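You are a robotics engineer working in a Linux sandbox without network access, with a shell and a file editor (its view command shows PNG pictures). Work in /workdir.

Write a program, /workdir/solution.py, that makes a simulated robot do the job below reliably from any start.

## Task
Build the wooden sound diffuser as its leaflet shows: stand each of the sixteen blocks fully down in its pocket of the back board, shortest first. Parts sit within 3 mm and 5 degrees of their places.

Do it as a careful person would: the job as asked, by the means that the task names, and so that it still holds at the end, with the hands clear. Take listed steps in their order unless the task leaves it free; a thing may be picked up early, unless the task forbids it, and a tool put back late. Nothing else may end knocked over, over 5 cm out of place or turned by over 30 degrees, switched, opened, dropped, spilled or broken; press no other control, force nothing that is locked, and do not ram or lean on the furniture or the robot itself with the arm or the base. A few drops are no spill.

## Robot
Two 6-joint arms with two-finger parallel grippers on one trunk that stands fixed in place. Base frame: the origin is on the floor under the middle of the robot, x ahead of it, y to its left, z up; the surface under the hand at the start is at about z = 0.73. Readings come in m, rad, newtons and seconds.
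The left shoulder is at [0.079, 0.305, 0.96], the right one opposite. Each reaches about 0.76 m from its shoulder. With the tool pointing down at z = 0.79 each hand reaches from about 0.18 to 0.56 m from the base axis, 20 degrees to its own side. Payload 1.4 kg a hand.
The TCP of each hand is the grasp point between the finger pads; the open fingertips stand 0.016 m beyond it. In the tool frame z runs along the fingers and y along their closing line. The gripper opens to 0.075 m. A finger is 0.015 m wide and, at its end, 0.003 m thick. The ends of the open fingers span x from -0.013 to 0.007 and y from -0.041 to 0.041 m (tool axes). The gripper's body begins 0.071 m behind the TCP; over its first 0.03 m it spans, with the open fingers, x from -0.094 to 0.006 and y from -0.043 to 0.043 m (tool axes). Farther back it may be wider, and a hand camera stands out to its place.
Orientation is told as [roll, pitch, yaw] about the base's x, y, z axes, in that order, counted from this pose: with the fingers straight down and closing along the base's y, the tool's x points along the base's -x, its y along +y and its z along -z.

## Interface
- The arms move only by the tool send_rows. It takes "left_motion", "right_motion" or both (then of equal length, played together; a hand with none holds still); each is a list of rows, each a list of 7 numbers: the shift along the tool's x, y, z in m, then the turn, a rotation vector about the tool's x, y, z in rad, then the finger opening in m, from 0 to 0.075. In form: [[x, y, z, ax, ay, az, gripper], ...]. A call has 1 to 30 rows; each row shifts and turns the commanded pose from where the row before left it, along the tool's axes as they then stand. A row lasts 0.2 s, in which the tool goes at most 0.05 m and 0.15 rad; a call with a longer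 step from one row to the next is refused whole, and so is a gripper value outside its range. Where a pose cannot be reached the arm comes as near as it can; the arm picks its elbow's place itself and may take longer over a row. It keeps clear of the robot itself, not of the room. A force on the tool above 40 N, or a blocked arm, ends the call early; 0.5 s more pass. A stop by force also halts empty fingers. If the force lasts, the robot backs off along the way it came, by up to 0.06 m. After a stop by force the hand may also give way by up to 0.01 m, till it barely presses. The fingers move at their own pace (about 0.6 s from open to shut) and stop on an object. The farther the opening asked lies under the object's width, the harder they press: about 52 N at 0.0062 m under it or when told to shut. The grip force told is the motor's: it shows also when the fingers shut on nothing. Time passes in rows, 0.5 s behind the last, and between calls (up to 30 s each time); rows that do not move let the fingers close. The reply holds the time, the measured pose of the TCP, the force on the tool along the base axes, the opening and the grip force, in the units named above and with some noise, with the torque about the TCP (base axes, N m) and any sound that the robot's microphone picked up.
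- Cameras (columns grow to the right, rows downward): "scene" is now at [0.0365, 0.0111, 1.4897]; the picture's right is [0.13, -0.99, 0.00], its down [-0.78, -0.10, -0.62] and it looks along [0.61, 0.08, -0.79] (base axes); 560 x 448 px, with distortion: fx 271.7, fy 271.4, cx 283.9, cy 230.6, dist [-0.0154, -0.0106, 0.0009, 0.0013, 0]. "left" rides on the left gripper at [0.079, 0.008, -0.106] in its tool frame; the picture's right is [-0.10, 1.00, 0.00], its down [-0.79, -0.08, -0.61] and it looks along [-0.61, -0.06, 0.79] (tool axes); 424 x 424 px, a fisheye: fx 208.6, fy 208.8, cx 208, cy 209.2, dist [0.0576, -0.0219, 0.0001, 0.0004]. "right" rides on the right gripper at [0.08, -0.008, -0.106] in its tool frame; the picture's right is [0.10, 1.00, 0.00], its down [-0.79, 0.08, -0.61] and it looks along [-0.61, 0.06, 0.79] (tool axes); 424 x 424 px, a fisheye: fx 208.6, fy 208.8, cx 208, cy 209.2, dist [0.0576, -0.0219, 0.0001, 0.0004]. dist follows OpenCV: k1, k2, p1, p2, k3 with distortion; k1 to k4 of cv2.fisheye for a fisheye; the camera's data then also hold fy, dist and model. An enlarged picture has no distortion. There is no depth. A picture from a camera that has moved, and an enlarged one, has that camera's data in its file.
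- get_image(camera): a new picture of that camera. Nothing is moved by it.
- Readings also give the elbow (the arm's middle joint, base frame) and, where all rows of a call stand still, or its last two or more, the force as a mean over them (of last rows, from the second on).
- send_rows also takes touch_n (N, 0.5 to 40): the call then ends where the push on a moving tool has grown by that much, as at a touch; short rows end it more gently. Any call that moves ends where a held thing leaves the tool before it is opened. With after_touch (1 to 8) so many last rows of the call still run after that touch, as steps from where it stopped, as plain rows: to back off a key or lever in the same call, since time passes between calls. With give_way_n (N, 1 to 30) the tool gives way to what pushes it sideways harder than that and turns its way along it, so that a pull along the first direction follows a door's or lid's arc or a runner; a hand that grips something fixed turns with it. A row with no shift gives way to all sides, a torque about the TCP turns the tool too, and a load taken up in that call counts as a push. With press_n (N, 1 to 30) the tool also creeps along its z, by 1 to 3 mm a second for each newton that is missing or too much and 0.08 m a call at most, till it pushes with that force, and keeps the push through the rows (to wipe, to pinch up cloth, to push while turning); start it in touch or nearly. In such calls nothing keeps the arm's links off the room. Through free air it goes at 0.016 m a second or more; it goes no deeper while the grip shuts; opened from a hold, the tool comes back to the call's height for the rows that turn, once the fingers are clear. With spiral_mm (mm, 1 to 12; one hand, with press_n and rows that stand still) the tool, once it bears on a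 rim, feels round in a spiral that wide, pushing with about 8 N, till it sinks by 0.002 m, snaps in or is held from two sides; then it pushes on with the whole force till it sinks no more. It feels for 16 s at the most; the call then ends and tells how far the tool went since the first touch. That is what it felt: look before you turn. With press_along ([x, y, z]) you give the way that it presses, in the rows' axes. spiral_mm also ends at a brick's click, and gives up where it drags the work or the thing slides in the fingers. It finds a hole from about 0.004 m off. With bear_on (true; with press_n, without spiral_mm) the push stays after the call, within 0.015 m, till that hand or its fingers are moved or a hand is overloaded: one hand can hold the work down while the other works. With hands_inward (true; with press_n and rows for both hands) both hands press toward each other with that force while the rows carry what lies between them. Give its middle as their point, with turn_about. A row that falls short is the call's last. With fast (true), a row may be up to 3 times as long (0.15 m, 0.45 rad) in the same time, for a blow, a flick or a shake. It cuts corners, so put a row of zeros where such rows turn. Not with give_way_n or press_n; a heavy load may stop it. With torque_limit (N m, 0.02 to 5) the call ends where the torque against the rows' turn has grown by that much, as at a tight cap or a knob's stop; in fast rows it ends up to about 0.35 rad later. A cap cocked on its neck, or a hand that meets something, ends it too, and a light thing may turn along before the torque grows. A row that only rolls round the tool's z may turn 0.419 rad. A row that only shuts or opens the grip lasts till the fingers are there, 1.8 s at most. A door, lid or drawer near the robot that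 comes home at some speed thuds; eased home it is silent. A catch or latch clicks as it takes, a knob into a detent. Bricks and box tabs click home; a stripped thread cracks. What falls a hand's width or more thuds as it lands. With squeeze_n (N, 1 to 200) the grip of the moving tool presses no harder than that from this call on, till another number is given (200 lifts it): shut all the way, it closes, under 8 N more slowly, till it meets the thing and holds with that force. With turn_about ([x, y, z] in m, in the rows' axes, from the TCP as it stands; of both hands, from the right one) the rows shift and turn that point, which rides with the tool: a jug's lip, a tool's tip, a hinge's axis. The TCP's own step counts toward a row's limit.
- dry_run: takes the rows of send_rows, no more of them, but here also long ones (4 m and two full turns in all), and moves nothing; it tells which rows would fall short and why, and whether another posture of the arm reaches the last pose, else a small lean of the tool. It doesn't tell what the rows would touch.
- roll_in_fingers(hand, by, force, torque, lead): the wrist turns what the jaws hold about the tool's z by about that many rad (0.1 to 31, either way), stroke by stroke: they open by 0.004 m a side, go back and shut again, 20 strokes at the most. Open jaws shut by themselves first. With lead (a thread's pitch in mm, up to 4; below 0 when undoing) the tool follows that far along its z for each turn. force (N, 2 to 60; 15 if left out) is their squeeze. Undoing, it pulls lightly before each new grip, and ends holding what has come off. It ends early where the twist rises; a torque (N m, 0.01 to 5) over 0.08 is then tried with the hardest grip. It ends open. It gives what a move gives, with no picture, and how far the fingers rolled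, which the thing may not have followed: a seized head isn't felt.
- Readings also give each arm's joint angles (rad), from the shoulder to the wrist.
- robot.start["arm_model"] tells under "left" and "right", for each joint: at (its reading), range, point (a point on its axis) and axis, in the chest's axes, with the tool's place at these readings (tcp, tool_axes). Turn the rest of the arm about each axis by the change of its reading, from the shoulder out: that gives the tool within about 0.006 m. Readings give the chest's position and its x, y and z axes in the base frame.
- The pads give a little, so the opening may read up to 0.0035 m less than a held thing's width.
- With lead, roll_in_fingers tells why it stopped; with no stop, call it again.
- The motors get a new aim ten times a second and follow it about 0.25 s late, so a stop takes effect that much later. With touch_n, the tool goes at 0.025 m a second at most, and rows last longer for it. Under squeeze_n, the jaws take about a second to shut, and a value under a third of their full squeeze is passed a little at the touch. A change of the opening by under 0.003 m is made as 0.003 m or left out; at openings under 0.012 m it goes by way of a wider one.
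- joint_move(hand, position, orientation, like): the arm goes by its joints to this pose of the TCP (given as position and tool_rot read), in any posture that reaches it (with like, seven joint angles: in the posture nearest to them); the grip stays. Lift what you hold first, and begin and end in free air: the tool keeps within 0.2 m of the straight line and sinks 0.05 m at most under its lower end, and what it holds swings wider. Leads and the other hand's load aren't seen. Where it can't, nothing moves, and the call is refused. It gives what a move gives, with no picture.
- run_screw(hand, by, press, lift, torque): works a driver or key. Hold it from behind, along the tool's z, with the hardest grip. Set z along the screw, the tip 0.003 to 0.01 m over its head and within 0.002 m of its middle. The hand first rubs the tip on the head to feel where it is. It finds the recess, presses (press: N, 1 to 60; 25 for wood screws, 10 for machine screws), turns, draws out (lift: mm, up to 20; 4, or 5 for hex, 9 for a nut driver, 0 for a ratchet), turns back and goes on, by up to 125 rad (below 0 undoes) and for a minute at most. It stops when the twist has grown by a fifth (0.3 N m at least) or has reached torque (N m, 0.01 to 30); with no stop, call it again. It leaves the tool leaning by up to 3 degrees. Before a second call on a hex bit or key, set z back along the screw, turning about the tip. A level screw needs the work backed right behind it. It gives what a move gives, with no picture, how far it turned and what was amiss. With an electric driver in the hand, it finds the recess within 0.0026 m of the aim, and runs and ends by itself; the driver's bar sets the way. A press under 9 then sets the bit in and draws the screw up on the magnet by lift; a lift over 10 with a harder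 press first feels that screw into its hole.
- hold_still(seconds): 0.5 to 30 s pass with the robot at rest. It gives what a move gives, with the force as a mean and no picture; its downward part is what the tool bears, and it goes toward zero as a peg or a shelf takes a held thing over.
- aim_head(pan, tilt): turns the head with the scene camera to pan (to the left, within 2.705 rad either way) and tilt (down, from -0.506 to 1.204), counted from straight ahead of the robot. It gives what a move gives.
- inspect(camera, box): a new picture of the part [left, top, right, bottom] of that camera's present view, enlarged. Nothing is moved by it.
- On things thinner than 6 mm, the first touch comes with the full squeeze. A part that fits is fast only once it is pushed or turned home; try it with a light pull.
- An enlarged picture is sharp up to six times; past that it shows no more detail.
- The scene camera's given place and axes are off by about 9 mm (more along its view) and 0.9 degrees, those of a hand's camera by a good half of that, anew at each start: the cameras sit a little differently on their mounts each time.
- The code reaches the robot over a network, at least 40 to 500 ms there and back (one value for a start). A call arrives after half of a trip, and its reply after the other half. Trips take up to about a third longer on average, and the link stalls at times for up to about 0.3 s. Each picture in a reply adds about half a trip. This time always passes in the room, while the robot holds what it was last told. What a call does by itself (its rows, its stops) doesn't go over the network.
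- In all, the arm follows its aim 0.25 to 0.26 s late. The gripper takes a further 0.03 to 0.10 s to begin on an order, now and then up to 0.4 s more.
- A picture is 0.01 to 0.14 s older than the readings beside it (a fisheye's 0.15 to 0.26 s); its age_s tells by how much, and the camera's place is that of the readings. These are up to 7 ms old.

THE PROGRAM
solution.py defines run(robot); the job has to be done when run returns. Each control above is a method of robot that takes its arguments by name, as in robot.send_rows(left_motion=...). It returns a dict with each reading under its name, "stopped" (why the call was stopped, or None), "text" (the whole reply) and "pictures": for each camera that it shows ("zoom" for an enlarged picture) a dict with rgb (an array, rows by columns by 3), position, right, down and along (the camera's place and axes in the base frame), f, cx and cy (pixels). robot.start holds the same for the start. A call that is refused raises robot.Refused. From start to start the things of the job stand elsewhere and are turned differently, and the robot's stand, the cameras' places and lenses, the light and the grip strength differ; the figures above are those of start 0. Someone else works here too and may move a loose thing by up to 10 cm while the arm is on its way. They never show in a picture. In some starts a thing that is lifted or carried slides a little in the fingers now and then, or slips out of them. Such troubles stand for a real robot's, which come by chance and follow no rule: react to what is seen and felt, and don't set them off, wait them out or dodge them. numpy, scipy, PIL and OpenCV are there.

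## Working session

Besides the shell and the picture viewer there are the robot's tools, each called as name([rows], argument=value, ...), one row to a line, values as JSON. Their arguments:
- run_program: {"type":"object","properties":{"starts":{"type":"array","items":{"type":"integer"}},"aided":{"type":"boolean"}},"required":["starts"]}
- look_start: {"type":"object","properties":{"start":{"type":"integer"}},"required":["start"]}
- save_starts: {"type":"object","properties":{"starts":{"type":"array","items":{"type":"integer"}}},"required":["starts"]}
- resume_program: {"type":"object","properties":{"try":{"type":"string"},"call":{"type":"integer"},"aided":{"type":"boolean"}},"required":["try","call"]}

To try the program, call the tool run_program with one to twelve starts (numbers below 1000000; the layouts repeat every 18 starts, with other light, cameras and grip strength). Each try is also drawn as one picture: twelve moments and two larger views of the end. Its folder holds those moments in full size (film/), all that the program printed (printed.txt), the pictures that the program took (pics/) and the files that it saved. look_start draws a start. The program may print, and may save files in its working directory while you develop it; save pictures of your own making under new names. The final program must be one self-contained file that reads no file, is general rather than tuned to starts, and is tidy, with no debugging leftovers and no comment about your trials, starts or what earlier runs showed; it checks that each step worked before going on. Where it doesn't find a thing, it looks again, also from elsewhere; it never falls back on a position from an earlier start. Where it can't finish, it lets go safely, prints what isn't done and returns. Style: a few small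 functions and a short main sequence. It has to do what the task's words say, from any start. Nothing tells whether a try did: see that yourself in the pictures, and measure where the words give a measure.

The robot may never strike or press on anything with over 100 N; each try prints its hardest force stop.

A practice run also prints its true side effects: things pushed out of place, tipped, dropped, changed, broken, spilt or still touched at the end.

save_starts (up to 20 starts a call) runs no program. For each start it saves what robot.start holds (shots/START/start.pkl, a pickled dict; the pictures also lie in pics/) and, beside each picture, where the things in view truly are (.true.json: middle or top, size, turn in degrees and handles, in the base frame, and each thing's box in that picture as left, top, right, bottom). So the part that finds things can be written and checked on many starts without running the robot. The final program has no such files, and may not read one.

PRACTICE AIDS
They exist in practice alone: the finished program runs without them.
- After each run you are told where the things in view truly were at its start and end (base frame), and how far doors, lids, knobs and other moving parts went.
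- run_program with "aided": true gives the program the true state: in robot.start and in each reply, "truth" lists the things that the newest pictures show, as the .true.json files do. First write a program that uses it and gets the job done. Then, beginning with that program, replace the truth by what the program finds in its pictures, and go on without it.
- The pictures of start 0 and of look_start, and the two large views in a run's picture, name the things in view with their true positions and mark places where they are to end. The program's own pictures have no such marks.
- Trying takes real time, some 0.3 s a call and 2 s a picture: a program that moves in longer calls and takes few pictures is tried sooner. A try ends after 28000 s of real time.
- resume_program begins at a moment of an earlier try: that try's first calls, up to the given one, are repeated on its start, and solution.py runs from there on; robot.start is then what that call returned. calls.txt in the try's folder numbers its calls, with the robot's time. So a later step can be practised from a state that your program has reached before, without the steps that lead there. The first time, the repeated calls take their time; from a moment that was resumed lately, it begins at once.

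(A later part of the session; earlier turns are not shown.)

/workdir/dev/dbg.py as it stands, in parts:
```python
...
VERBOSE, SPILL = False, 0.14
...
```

```bash
cd /workdir
grep -h " board " runs/023_start7[68]/dbg.txt | cut -c1-140; g(){ echo "== $1"; dev/lg 023_start$1 | awk -v a=$2 -v b=${3:-9999} '$1>=a && $1<=b' | grep -v "travel\|trim\|gap\|held\|hover\|review\|PUSHED\|confirm 1\| in \|look\|swept\|contact" | cut -c1-135 | head -${4:-16}; }; for s in 72 76 78; do t=$(grep "test drop" runs/023_start$s/dbg.txt | tail -1 | cut -d' ' -f1); g $s $t; done; t=$(grep "test drop" runs/023_start84/dbg.txt | tail -1 | cut -d' ' -f1); g 84 $t; grep -E "review|DOUBT" runs/023_start84/dbg.txt | tail -2 | cut -c1-420
```

```text
5 p2 board [318.57 -54.81 753.02   0.89   0.68  89.99] [316.6  -54.43 758.     0.     0.    89.99] [1.03 1.15 1.27]
5 p2 board [360.75 -39.85 744.59   0.25   0.34  89.68] [354.75 -39.13 758.     0.     0.    89.68] [1.01 1.09 1.28]
== 72
279 p47 MISHAP test drop
289 p51 survey 3 13 {} 
289 p51 MOVE pale right None 9.6 [0.22 0.16 0.75] lean 50 [0.31 0.11]
312 p52 REPLANNED inf
312 p52 MISHAP there is no room for the hand
319 p54 survey 3 13 {} 
319 p54 MOVE pale left None 10.3 [0.22 0.16 0.75] lean 50 [0.41 0.2]
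324 p55 doubt pale [0.22 0.16 0.75] 0.42 0.88
324 p55 LOST pale [0.22 0.16 0.75]
324 p55 MISHAP the block is no longer where it was
330 p59 survey 3 13 {} 
330 p60 survey 3 13 {} 
330 p61 survey 3 13 {} 
330 p62 survey 3 13 {} 
== 76
229 p66 MISHAP test drop
237 p70 survey 3 13 {} 
237 p71 survey 3 13 {} 
237 p72 survey 3 13 {} 
237 p73 survey 3 13 {} 
== 78
342 p76 MISHAP test drop
349 p81 suspect pale [0.43 0.2 0.75] []
349 p82 suspect pale [0.45 0.23 0.75] []
349 p83 suspect pale [0.43 0.25 0.75] []
349 p84 suspect pale [0.36 0.15 0.75] []
349 p85 suspect pale [0.27 -0.17 0.76] []
370 p87 suspect pale [0.16 0.23 0.75] []
370 p88 suspect pale [0.16 0.25 0.75] []
370 p89 suspect pale [0.16 0.26 0.75] []
370 p90 suspect pale [0.16 0.27 0.75] []
370 p91 suspect pale [0.16 0.28 0.75] []
370 p92 suspect pale [0.16 0.29 0.75] []
370 p93 suspect pale [0.16 0.3 0.75] []
370 p94 suspect pale [0.16 0.31 0.75] []
391 p96 suspect pale [0.16 -0.39 0.75] []
391 p97 suspect pale [0.16 -0.38 0.75] []
== 84
1095 p192 MISHAP test drop
1109 p195 DOUBTED 7 True ['7:0.39/0.69/0.5', '7:0.82/0.78/0.2']
1113 p198 suspect dark [0.36 -0.17 0.75] [np.float64(0.81), np.float64(0.81)]
1113 p198 FOUND dark [0.34 -0.13 0.79] [0.25 0.3 0.92]
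1113 p198 survey 15 1 {} 
1113 p198 MOVE dark right 11 1.3 [0.34 -0.13 0.79] lean 25 [0.34 -0.12]
1130 p200 margin 0.016 at grasp [4.3 -5.5 0.7 0.6 0.5 0.1]
1159 p204 RIM [3.5 1.2 -2.8 0.5 -1. 0.2]
1212 p210 RIM [14.8 0.4 -4.1 0. -3.1 -0.6]
1244 p215 confirm 0 ['11:0.52/0.56/1.4']
1253 p218 DOUBTED 11 True ['11:0.38/0.66/4.7', '11:0.48/0.75/2.5']
1258 p218 survey 16 0 {} 
1253 p218 DOUBTED 11 True ['11:0.38/0.66/4.7', '11:0.48/0.75/2.5']
1258 p218 review ['0:0.88/0.69/0.7', '1:0.63/0.44/0.4', '2:0.75/0.53/0.9', '3:0.60/0.22/1.2', '4:0.73/0.25/0.4', '5:0.84/0.69/0.8', '6:0.85/0.75/0.5', '7:0.42/0.34/0.9', '8:0.70/0.62/0.1', '9:0.65/0.25/0.6', '10:0.82/0.78/1.0', '11:0.38/0.66/4.7', '11:0.48/0.75/2.5', '12:0.80/0.69/0.6', '13:0.88/0.69/1.4', '14:0.71/0.66/0.5', '15:0.89/0.78/0.6']
```

```bash
cd /workdir; ls; wc -l src/*.py; cat dev/dbg.py
```

```text
dev
pics
runs
shots
solution.py
src
start0
  116 src/a_geom.py
  169 src/b_view.py
  208 src/c_things.py
  158 src/d_world.py
  210 src/e_arm.py
  222 src/f_plan.py
  181 src/g_look.py
  217 src/h_act.py
   55 src/z_main.py
 1536 total
import pickle, time
np.set_printoptions(precision=2, suppress=True, linewidth=220)
VERBOSE, SPILL = False, 0.14
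_LOG, _N, _T, _LAST = open("dbg.txt", "w"), [0], [0.0], {}


def dbg(*a):
    print("%.0f p%d" % (_T[0], _N[0]), *a, file=_LOG, flush=True)


def deg(t):
    return np.r_[t[:3] * 1e3, np.degrees(t[3:])]


def keep(camera, reply):
    _N[0] += 1
    _LAST.update(reply=reply, truth=reply.get("truth"))


def show(v, world, arm=None, extra=()):
    im = np.ascontiguousarray((255 * (v.rgb / 255.) ** 0.7).astype(np.uint8))
    items = [(world.landmarks(v, arm.boxes() if arm else [])[0], (0, 255, 0))] + [(e, (255, 0, 255)) for e in extra]
    for P, col in items:
        for a, b in v.pixels(P):
            cv2.line(im, tuple(int(x) for x in a * 16), tuple(int(x) for x in b * 16), col, 1, cv2.LINE_AA, 4)
    cv2.imwrite("v%03d.jpg" % _N[0], im[..., ::-1])


def state(tag, world, arms, **more):
    plain = lambda v: [plain(x) for x in v] if isinstance(v, (list, tuple)) else {k: plain(x) for k, x in v.items()} if isinstance(v, dict) else v
    pickle.dump(dict(world=plain(vars(world)), arms=[plain({k: v for k, v in vars(a).items() if k not in ("robot", "reply")}) for a in arms], **more), open("st_%s.pkl" % tag, "wb"))


def audit(world):
    return ""


_RNG = np.random.default_rng()


def spill(arm, rows):
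    if getattr(arm, "drop", False) and len(rows) > 5 and arm.held:
        arm.drop, arm.opening = False, 0.047
        for row in rows[int(_RNG.uniform(0.15, 1.0) * (len(rows) - 1)):]:
            row[6] = 0.047
        return True
```

```bash
cd /workdir; cat src/a_geom.py src/b_view.py
```

```text
"""Builds the skyline diffuser: sixteen blocks, shortest first, into the pockets that the leaflet shows."""
import copy
import functools
import itertools
from collections import namedtuple

import cv2
import numpy as np
from numpy.linalg import inv, norm
from scipy.optimize import linear_sum_assignment
from scipy.spatial.transform import Rotation

NAMES = ("pale", "orange", "teal", "dark")
HEIGHTS = (0.03, 0.05, 0.07, 0.09)
WIDTH, PITCH, POCKET, BOARD_HALF, POCKET_DEPTH = 0.04, 0.045, 0.041, 0.104, 0.0125
TABLE, RIM, CHAMFER = 0.73, 0.758, 0.0015


class Mishap(Exception):
    """A step has not worked; the table has to be looked at anew."""


# ---------------------------------------------------------------- geometry

def frame(shift=(0, 0, 0), turn=(0, 0, 0)):
    """Poses (4 x 4, broadcast) from shifts and rotation vectors."""
    shift, turn = np.broadcast_arrays(np.array(shift, float), np.array(turn, float))
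    pose = np.tile(np.eye(4), shift.shape[:-1] + (1, 1))
    pose[..., :3, :3] = Rotation.from_rotvec(turn.reshape(-1, 3).copy()).as_matrix().reshape(shift.shape + (3,))
    pose[..., :3, 3] = shift
    return pose


def twist(pose):
    return np.r_[pose[:3, 3], Rotation.from_matrix(pose[:3, :3]).as_rotvec()]


def apply(pose, points):
    """Every pose applied to every point."""
    moved = points.reshape(-1, 3) @ np.swapaxes(pose[..., :3, :3], -1, -2) + pose[..., None, :3, 3]
    return moved.reshape(pose.shape[:-2] + points.shape)


def grid(*axes):
    return np.stack(np.meshgrid(*axes, indexing="ij"), -1).reshape(-1, len(axes))


def yawed(angles):
    return frame(turn=np.multiply.outer(angles, (0, 0, 1)))


def square(centre, half):
    corners = np.array([(-1, -1, 0), (1, -1, 0), (1, 1, 0), (-1, 1, 0)]) * half + centre
    return np.stack([corners, np.roll(corners, -1, 0)], 1)


def pieces(edges, count):
    """Cuts each edge into short pieces."""
    t = ((np.arange(count)[:, None] + (0.15, 0.85)) / count)[..., None]
    return (edges[:, None, None, 0] * (1 - t) + edges[:, None, None, 1] * t).reshape(-1, 2, 3)


def raised(poses, rise):
    return frame(np.multiply.outer(rise, (0, 0, 1))) @ poses


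Box = namedtuple("Box", "pose half")
CORNERS = grid((-1, 1), (-1, 1), (-1, 1))
CUBE_EDGES = np.array([(a, b) for a, b in itertools.combinations(CORNERS, 2) if (a != b).sum() == 1])
DOWN = frame(turn=(0, np.pi, 0))
QUARTERS = yawed(np.arange(4) * np.pi / 2)
POCKETS = grid(np.linspace(1.5, -1.5, 4) * PITCH, np.linspace(1.5, -1.5, 4) * PITCH, [0])
RIM_EDGES = np.concatenate([pieces(square(centre, POCKET / 2), 3) for centre in POCKETS]
                           + [pieces(square(0, BOARD_HALF), 12)])
RIM_SIGNS = np.r_[np.ones(192), np.zeros(48)]
PLATE_EDGE, PLATE_TOP, PLATE_UNDERSIDE = 0.162, 0.86, 0.79
ROBOT_PLATE = Box(frame((PLATE_EDGE - 0.2, 0, PLATE_TOP - 0.2)), np.array((0.2, 0.4, 0.2)))
CELL, MAP_CORNER, MAP_SHAPE = 0.002, np.array((0.1, -0.6)), (400, 520)


def grown(boxes, margin):
    return [Box(box.pose, box.half + margin) for box in boxes]


def inside(points, box):
    return (abs(apply(inv(box.pose), points)) < box.half).all(-1)


def disc(radius):
    return cv2.getStructuringElement(cv2.MORPH_ELLIPSE, (2 * int(radius) + 1,) * 2)


def cell_of(points):
    """The cells of a height map that lie under these points."""
    cells = np.clip(np.rint((points[..., :2] - MAP_CORNER) / CELL).astype(np.int32), 0, np.int32(MAP_SHAPE) - 1)
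    return cells[..., 0], cells[..., 1]


def rule_out(cells, pose, radius):
    cv2.circle(cells, tuple(map(int, cell_of(pose[:3, 3])[::-1])), int(radius / CELL), 0, -1)


def stamp(heights, boxes):
    """Raises a height map to the tops of these boxes."""
    for box in boxes:
        for axis in np.nonzero(abs(box.pose[2, :3]) > 0.05)[0]:
            spans = [np.linspace(-half, half, int(1600 * half) + 2) for half in box.half]
            spans[axis] = [np.sign(box.pose[2, axis]) * box.half[axis]]
            points = apply(box.pose, grid(*spans))
            np.maximum.at(heights, cell_of(points), points[:, 2])
    return heights


def shortfall(points, heights):
    """How far each set of points would have to rise to lie above a height map."""
    return (heights[cell_of(points)] - points[..., 2]).max(-1)


# ---------------------------------------------------------------- pictures

class View:
    """An enlarged picture with its camera's pose. The gains take the camera's cast out of its colours."""

    def __init__(self, picture, gains=1):
        rgb = cv2.GaussianBlur(picture["rgb"].astype(np.float32), (0, 0), 0.7)
        root = np.sqrt(rgb + 10)
        self.rgb, self.tone = rgb * np.float32(gains), 3 * root - 2 * root.mean(2, keepdims=True)
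        self.focal, self.centre = picture["f"], np.array((picture["cx"], picture["cy"]))
        axes = Rotation.from_matrix(np.column_stack([picture[key] for key in ("right", "down", "along")]))
        self.pose = frame(picture["position"], axes.as_rotvec())

    def pixels(self, points):
        seen = apply(inv(self.pose), points)
        return self.centre + self.focal * seen[..., :2] / np.maximum(seen[..., 2:], 0.01)

    def sample(self, image, pixels):
        spots = pixels.reshape(-1, 2).astype(np.float32)
        padded = np.resize(spots, (len(spots) // 512 + 1, 512, 2))
        values = cv2.remap(image, padded, None, cv2.INTER_LINEAR, borderMode=cv2.BORDER_CONSTANT)
        return values.reshape(-1, *image.shape[2:])[:len(spots)].reshape(pixels.shape[:-1] + image.shape[2:])

    def colours(self, points):
        return self.sample(self.rgb, self.pixels(points))

    def blank(self, image, boxes):
        """Clears the image where these boxes show."""
        for box in boxes:
            corners = apply(box.pose, CORNERS * (box.half + 0.002))
            if apply(inv(self.pose), corners)[:, 2].min() > 0.01:
                cv2.fillConvexPoly(image, cv2.convexHull(self.pixels(corners).clip(-9999, 9999).astype(np.int32)), 0)
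        return image

    def shows(self, points, boxes=()):
        """Which points lie in the picture and behind none of the boxes."""
        pixels = self.pixels(points)
        shown = ((pixels > 3) & (pixels < np.array(self.rgb.shape[1::-1]) - 4)).all(-1)
        for box in boxes:
            back = inv(box.pose)
            eye = apply(back, self.pose[:3, 3])
            ray = apply(back, points) - eye + 1e-9
            one, other = (-box.half - eye) / ray, (box.half - eye) / ray
            enters, leaves = np.minimum(one, other).max(-1), np.maximum(one, other).min(-1)
            shown &= (enters > leaves) | (enters > 1) | (leaves < 0)
        return shown

    def scale(self, point):
        """Pixels to a metre at that point."""
        return self.focal / norm(point - self.pose[:3, 3])

    def change(self, before):
        """How much each part of a fixed camera's picture has changed, from 0 to 1."""
        change = self.tone - before.tone
        change -= cv2.GaussianBlur(change, (0, 0), 0.035 * self.focal)
        return np.minimum(norm(change, axis=2) / 3, 1)

    def scan(self, edges, poses, blur, weights=1.0, boxes=()):
        """How well the picture's edges run along the model's, for each of many poses."""
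        gx, gy = (cv2.Sobel(self.tone, -1, *order, scale=0.125) for order in ((1, 0), (0, 1)))
        field = np.dstack([(gx * gx - gy * gy).sum(2), (2 * gx * gy).sum(2)])
        field /= (gx * gx + gy * gy).sum(2, keepdims=True) + 0.15
        field = cv2.GaussianBlur(self.blank(field, boxes), (0, 0), blur * self.scale(poses[:, :3, 3].mean(0)))
        scores = []
        for part in np.array_split(poses, len(poses) * len(edges) // 200000 + 1):
            ends = self.pixels(apply(part, edges))
            along = (ends[:, :, 1] - ends[:, :, 0]) @ (1, 1j) + 1e-6
            scores.append(-(self.sample(field, ends.mean(2)) @ (1, 1j) * along.conj() / along).real)
        return (np.concatenate(scores) * weights).mean(1)

    def measure(self, edges, signs, reach):
        """The normal of each piece of edge, the nearest edge in the picture and its strength."""
        ends = self.pixels(edges)
        along = ends[:, 1] - ends[:, 0]
        normal = along[:, ::-1] * (-1, 1) / (norm(along, axis=1, keepdims=True) + 1e-9)
        steps = np.arange(-int(reach) - 3, int(reach) + 4)
        line = ends[:, None, 0] + np.linspace(0, 1, 7)[:, None] * along[:, None]
        profile = self.sample(self.tone, line[:, :, None] + steps[:, None] * normal[:, None, None]).mean(1)
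        slope = profile[:, 2:] - profile[:, :-2]
        strength = norm(slope, axis=2) * np.where(slope.sum(2) * signs[:, None] >= 0, 1, 0.1)
        before, middle, after, steps = strength[:, :-2], strength[:, 1:-1], strength[:, 2:], steps[2:-2]
        merit = ((middle >= before) & (middle > after)) * np.minimum(middle, 1.5 + 0.2 * middle)
        best = np.arange(len(edges)), (merit * np.exp(-1.4 * (steps / reach) ** 2)).argmax(1)
        bend = np.minimum(before + after - 2 * middle, -1e-6)
        offset = steps[best[1]] + np.clip(0.5 * (before - after) / bend, -0.5, 0.5)[best]
        return normal, ends.mean(1) + offset[:, None] * normal, merit[best]

    def fit(self, edges, pose, slack, reach, signs=0):
        """Draws the model's edges onto the picture's. Gives its pose and which of the pieces agree."""
        if not len(edges):
            return pose, np.zeros(0, bool)
        guess, middles, prior = pose, edges.mean(1), np.diag(1 / np.square(slack))
        for span in np.geomspace(max(reach * self.scale(apply(pose, middles.mean(0))), 2), 2, 5):
            normal, target, strength = self.measure(apply(pose, edges), signs + np.zeros(len(edges)), span)
            for _ in range(3):
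                to_camera = inv(self.pose) @ pose
                seen = apply(to_camera, middles)
                miss = ((target - self.pixels(apply(pose, middles))) * normal).sum(1)
                rate = np.c_[normal, -(normal * seen[:, :2]).sum(1) / seen[:, 2]] * self.focal / seen[:, 2:]
                rate = rate @ to_camera[:3, :3]
                rate = np.c_[rate, np.cross(middles, rate)]
                weight = np.minimum(strength, 1) ** 2 / ((span / 4) ** 2 + miss ** 2 / 2)
                step = np.linalg.solve(rate.T * weight @ rate + prior,
                                       rate.T @ (weight * miss) + prior @ twist(inv(pose) @ guess))
                pose = pose @ frame(step[:3], step[3:])
        return pose, (abs(miss) < 0.8 + 0.0003 * self.focal / seen[:, 2]) & (strength > 0.35)

    def locate(self, edges, poses, slack, reach, signs=0, boxes=()):
        """The pose in which a model fits best, from a coarse set of poses, and its share of agreeing edges."""
        fits = []
        for pose in poses[np.argsort(-self.scan(edges, poses, reach / 3))[:6]]:
            shown = self.shows(apply(pose, edges), boxes).all(1)
            pose, agree = self.fit(edges[shown], pose, slack, reach, (signs + np.zeros(len(edges)))[shown])
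            fits.append((pose, agree.sum() / max(len(agree), len(edges) / 2)))
        return max(fits, key=lambda fit: fit[1])

    def register(self, edges, signs, centre, spread):
        """Corrects the camera's pose by edges whose place is known, if the picture bears them out."""
        if len(edges) < 12:
            return False
        shifts = np.linspace(-spread, spread, 2 * int(spread / 0.003) + 1)
        poses = frame(centre + grid(shifts, shifts, (-spread / 2, 0, spread / 2)))
        pose, score = self.locate(edges - centre, poses, np.repeat((0.004, 0.012), 3), min(spread, 0.006), signs)
        self.score = score  #DBG
        if score > 0.4:
            self.pose = frame(centre) @ inv(pose) @ self.pose
        return score > 0.4


class Camera:
    """A camera whose pose is known as its eye."""

    def __init__(self, robot, name):
        self.robot, self.name, self.lens, self.gains = robot, name, robot.start["pictures"][name], 1

    def picture(self, target, size):
        """An enlarged picture, so many pixels to each side of a point."""
        x, y, z = apply(inv(self.eye), np.array(target))
        spread = 1 / z if self.name == "scene" else np.arctan2(np.hypot(x, y), z) / np.hypot(x, y)
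        middle = (self.lens["cx"], self.lens["cy"]) + self.lens["f"] * spread * np.array((x, y))
        full = np.array(self.lens["rgb"].shape[1::-1])
        half = size * full / full[0]
        middle = np.clip(middle, half, full - half)
        reply = self.robot.inspect(camera=self.name, box=[int(edge) for edge in np.r_[middle - half, middle + half]])
        keep(self.name, reply)  #DBG
        view = View(reply["pictures"]["zoom"], self.gains)
        view.pose = self.eye
        return view

    def close_up(self, target):
        return self.picture(target, np.clip(0.11 * self.lens["f"] / norm(target - self.eye[:3, 3]), 48, 150))


class Head(Camera):
    """The scene camera. It keeps the last picture in which every block was accounted for."""

    def __init__(self, robot):
        super().__init__(robot, "scene")
        self.eye, self.before = None, None

    def aim(self, pan, tilt):
        self.robot.aim_head(pan=pan, tilt=tilt)
        self.eye = View(self.robot.get_image(camera="scene")["pictures"]["scene"]).pose


def placings(xs, ys, z, yaws):
    return (frame(grid(xs, ys, [z]))[:, None] @ yawed(yaws)).reshape(-1, 4, 4)
```

```bash
cd /workdir; cat src/c_things.py
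```

```text
# ---------------------------------------------------------------- board and leaflet in pictures

WOOD = np.array((140, 115, 76))
SHEET = frame(turn=(0, -np.pi / 3, 0))
SHEET_HALF = np.array((0.15, 0.212, 0.002))
MAP_MIDDLE, MAP_PITCH = np.array((0.066, -0.126, 0)), 0.0206
INKS = np.array([(0, 0.1, 0.55), (0.5, 0.25, 0.1), (-0.6, -0.15, 0), (0.1, -0.2, -0.65)])


def tints(rgb):
    """How red, how yellow and how light each colour is."""
    r, g, b = np.moveaxis(np.log(rgb + 8), -1, 0)
    return r - g, g - b, (r + g + b) / 3


def balance(view, board):
    """The gains that give the board's border its usual colour."""
    border = apply(board, pieces(square(0, 0.096), 12).mean(1))
    return WOOD / np.median(view.colours(border[view.shows(border)]), axis=0)


def find_board(view, near, spread, yaws):
    """The board's pose in the picture, or None."""
    xs, ys = (np.arange(-spread, spread, 0.009) + middle for middle in near)
    slack = (0.01, 0.01, 0.02, 0.03, 0.03, 0.1)
    pose, score = view.locate(RIM_EDGES, placings(xs, ys, RIM, yaws), slack, 0.01, RIM_SIGNS)
    return pose if score > 0.7 else None


def label_in_front(view, board):
    """The board's pose with the edge that bears the red label toward -x."""
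    red = tints(view.colours(apply(board @ QUARTERS, grid([-0.113], np.linspace(-0.05, 0.05, 21), [-0.012]))))[0]
    return board @ QUARTERS[((red > 0.45).mean(1) + (0.3, 0, 0, 0)).argmax()]


def find_leaflet(view, board):
    """The leaflet that leans behind the board, as a thin box, or None."""
    rim = square((1, 0, 0), 1) * SHEET_HALF
    cells = [square(MAP_MIDDLE + centre * MAP_PITCH / PITCH, MAP_PITCH / 2) for centre in POCKETS]
    edges = apply(SHEET, np.concatenate([pieces(rim, 16), *cells]))
    poses = placings(board[0, 3] + np.arange(0.12, 0.36, 0.008), board[1, 3] + np.arange(-0.2, 0.2, 0.008),
                     TABLE, np.arange(-0.3, 0.3, 0.04))
    pose, score = view.locate(edges, poses, (0.01, 0.01, 0.005, 1e-5, 0.01, 0.15), 0.008)
    return Box(pose @ SHEET @ frame((SHEET_HALF[0], 0, 0)), SHEET_HALF) if score > 0.5 else None


def read_map(view, leaflet, boxes):
    """The kind of block for each pocket, as the leaflet's view from above shows it, or None."""
    spots = POCKETS[:, None] * MAP_PITCH / PITCH + grid(*[np.linspace(-0.006, 0.006, 4)] * 2, [0])
    spots = apply(leaflet.pose, spots + MAP_MIDDLE - (SHEET_HALF[0], 0, 0))
    shown = view.shows(spots, grown(boxes, 0.002))
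    seen = shown.any(1)
    if seen.sum() < 15:
        return None
    cells = (np.array(tints(view.colours(spots))) * shown).sum(2).T / np.maximum(shown.sum(1), 1)[:, None]
    cost = norm((cells - cells[seen].mean(0))[:, None] - INKS, axis=2) * seen[:, None]
    kinds = linear_sum_assignment(cost.repeat(4, axis=1))[1] // 4
    return list(kinds) if (cost[range(16), kinds] <= cost.min(1)).all() else None


# ---------------------------------------------------------------- blocks in pictures

Block = namedtuple("Block", "pose half kind")
Sighting = namedtuple("Sighting", "block score shown")
BLOCK_PIECES, BLOCK_SIDES = pieces(CUBE_EDGES, 4), np.repeat(CUBE_EDGES.mean(1), 4, axis=0)
BLOCK_SKIN = np.concatenate([np.roll(grid((-1, 1), (-0.6, 0, 0.6), (-0.6, 0, 0.6)), i, 1) for i in range(3)])
BLOCK_SHELL = np.array([point for point in grid(*[np.linspace(-1, 1, 7)] * 3) if abs(point).max() == 1])
UPRIGHT = yawed(np.radians(np.arange(0, 90, 10)))
LYING = yawed(np.radians(np.arange(0, 180, 10))) @ frame(turn=(np.pi / 2, 0, 0))
TUMBLED = np.concatenate([yawed(yaw) @ frame(turn=(tilt, 0, 0)) @ yawed(np.arange(7) * np.pi / 14)
                          for tilt in np.linspace(0, np.pi / 2, 8)
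                          for yaw in np.linspace(0, 2 * np.pi, int(28 * np.sin(tilt)) + 1, endpoint=False)])


def make_block(kind, pose):
    return Block(pose, np.array((WIDTH, WIDTH, HEIGHTS[kind])) / 2, kind)


def on_table(block):
    """The block laid flat on the table, on the face that is lowest now."""
    up = block.pose[:3, :3] @ np.eye(3)[abs(block.pose[2, :3]).argmax()]
    pose = frame(turn=Rotation.align_vectors([(0, 0, np.sign(up[2]))], [up])[0].as_rotvec()) @ block.pose
    pose[:3, 3] = *block.pose[:2, 3], TABLE + abs(pose[2, :3]) @ block.half
    return block._replace(pose=pose)


def apart(block, other):
    """How far the corners of a block are from those of another."""
    return norm(apply(other.pose - block.pose, CORNERS * block.half), axis=1).max()


def is_flat(block, within=0.001):
    return apart(block, on_table(block)) < within


def coloured(rgb, kind):
    red, yellow, light = tints(rgb)
    return [(abs(red - 0.14) < 0.2) & (abs(yellow - 0.34) < 0.3) & (light > 3.4),
            (red > 0.3) & (yellow > 0.25) & (yellow + 0.7 * light > 3.3),
            red < -0.1,
            (red > 0.55 * yellow) & (yellow < 0.65) & (light < 4.7)][kind]


def outline(view, block, boxes):
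    """The pieces of a block's chamfered edges that should be in view."""
    beyond = (BLOCK_SIDES * apply(inv(block.pose), view.pose[:3, 3]) - block.half) * abs(BLOCK_SIDES)
    faces = beyond > 0
    insets = np.where(faces.sum(1, keepdims=True) == 2, 0.5, faces == (beyond.sum(1, keepdims=True) > -CHAMFER))
    edges = (BLOCK_PIECES * block.half - CHAMFER * (insets * BLOCK_SIDES)[:, None])[faces.any(1)]
    return edges[view.shows(apply(block.pose, edges), boxes).all(1)]


def refit(view, block, boxes, slack=None):
    """The block as the picture shows it, how well it agrees and how much of it is in view. A flat one stays flat."""
    flat, up = is_flat(block), abs(block.pose[2, :3]) > 0.9
    if slack is None:
        slack = np.r_[0.005 * ~up, 0.15 * up] + 1e-5 if flat else np.repeat((0.005, 0.1), 3)
    for span in (0.005, 0.002):
        pose, agree = view.fit(outline(view, block, boxes), block.pose, slack, span)
        block = block._replace(pose=pose)
    top = apply(pose, BLOCK_SKIN[np.trunc(BLOCK_SKIN) @ pose[2, :3] > 0.57] * block.half)
    shown = view.shows(top, boxes)
    colour = coloured(view.colours(top[shown]), block.kind).sum() / max(shown.sum(), 1)
    score = agree.sum() / (len(agree) + 3) * np.clip(colour / 0.75, 0.65, 1)  # glare can wash the colour out
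    return Sighting(on_table(block) if flat else block, score, min(len(agree) / 32, shown.mean()))


def refit_widely(view, block, boxes):
    """The same for a block that may be a finger's width from where it was thought to be."""
    steps = np.linspace(-0.012, 0.012, 9)
    stances = yawed(np.linspace(-0.2, 0.2, 5)) @ frame(-block.pose[:3, 3]) @ block.pose
    poses = ranked(view, block.kind, block.pose[:3, 3] + grid(steps, steps, [0]), stances, [], 0.002)
    return max((refit(view, block._replace(pose=pose), boxes) for pose in poses[:6]), key=lambda fit: fit.score)


def ranked(view, kind, spots, stances, boxes, blur):
    """All poses of a block at these spots, the likeliest first."""
    poses, half = (frame(spots)[:, None] @ stances).reshape(-1, 4, 4), make_block(kind, None).half
    if not len(poses):
        return poses
    eyes = ((view.pose[:3, 3] - poses[:, None, :3, 3]) @ poses[:, :3, :3])
    facing = (CUBE_EDGES.mean(1) * eyes > half).any(-1).repeat(2, axis=1)
    return poses[np.argsort(-view.scan(pieces(CUBE_EDGES, 2) * half, poses, blur, facing, boxes))]


def convincing(sighting, boxes, overlap):
    body = apply(sighting.block.pose, BLOCK_SHELL * (sighting.block.half - overlap))
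    return sighting.score > 0.67 and sighting.shown > 0.55 and not any(inside(body, box).any() for box in boxes)


def search_flat(view, kind, stances, area, boxes, count):
    """Up to so many blocks of a kind that rest flat on the table."""
    rise = abs(stances[0, 2, :3]) @ make_block(kind, None).half
    spots = grid(np.arange(*area[0], 0.003), np.arange(*area[1], 0.003), [TABLE + rise])
    probes = spots[:, None] + grid((-0.01, 0.01), (-0.01, 0.01), [rise])
    right = coloured(view.colours(probes), kind)
    spots, probes, right = (array[right.any(1)] for array in (spots, probes, right))
    shown = view.shows(probes, boxes)
    keep = (right & shown).any(1) & (right | ~shown).all(1)
    for box in grown(boxes, 0.012):
        keep &= ~inside(spots - (0, 0, rise - 0.014), box)
    poses, found = ranked(view, kind, spots[keep], stances, boxes, 0.0015), []
    for _ in range(count + 10):
        if len(poses):
            others = boxes + [sighting.block for sighting in found]
            sighting = refit(view, make_block(kind, poses[0]), others)
            good = convincing(sighting, others, 0.002)
            found += [sighting] * bool(good)
            poses = poses[norm(poses[:, :2, 3] - poses[0, :2, 3], axis=1) > (0.03 if good else 0.008)]
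    return sorted(found, key=lambda sighting: -sighting.score)[:count]


def settle(view, block, boxes, relief):
    """Slides a tumbled block along the line of sight till it rests on something, and fits it there."""
    ray = block.pose[:3, 3] - view.pose[:3, 3]
    poses = frame(np.outer(np.linspace(0.06, -0.06, 61), ray)) @ block.pose
    sunk = shortfall(apply(poses, BLOCK_SHELL * (block.half - 0.002)), relief)
    block = block._replace(pose=poses[np.maximum(sunk, -0.002).argmin()])
    free = refit(view, block, boxes, np.repeat((0.001, 0.1), 3))
    flat = refit(view, on_table(free.block), boxes)
    return flat if is_flat(free.block, 0.008) and flat.score > free.score - 0.1 else free


def search_tumbled(view, kind, spot, boxes, relief):
    """The best fit of a block in any pose near a spot."""
    steps = np.linspace(-0.018, 0.018, 9)
    spots = spot + grid(steps, steps, [0]) @ view.pose[:3, :3].T
    poses = ranked(view, kind, spots[coloured(view.colours(spots), kind)], TUMBLED, [], 0.002)
    fits = sorted((refit(view, make_block(kind, pose), boxes) for pose in poses[:30]), key=lambda fit: -fit.score)
    return [settle(view, fit.block, boxes, relief) for fit in fits[:4]]


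def suspects(view, kind, area, boxes, relief, before=None):
    """Spots at which a kind's colour shows and no known thing does; for a fixed camera, where the picture changed."""
    sign, scale = view.blank(np.float32(coloured(view.rgb, kind)), boxes), view.scale((0.42, 0, TABLE))
    if before is not None:
        sign *= view.change(before)
    spots = grid(np.arange(*area[0], 0.004), np.arange(*area[1], 0.004), [0.02])
    spots[:, 2] += cv2.blur(relief, (15, 15))[cell_of(spots)]
    strength = view.sample(cv2.GaussianBlur(sign, (0, 0), 0.014 * scale), view.pixels(spots))
    strength *= view.shows(spots, [ROBOT_PLATE])
    for _ in range(8):
        if strength.max() > 0.12:
            spot = spots[strength.argmax()]
            strength[norm(view.pixels(spots) - view.pixels(spot), axis=1) < 0.03 * view.scale(spot)] = 0
            yield spot
```

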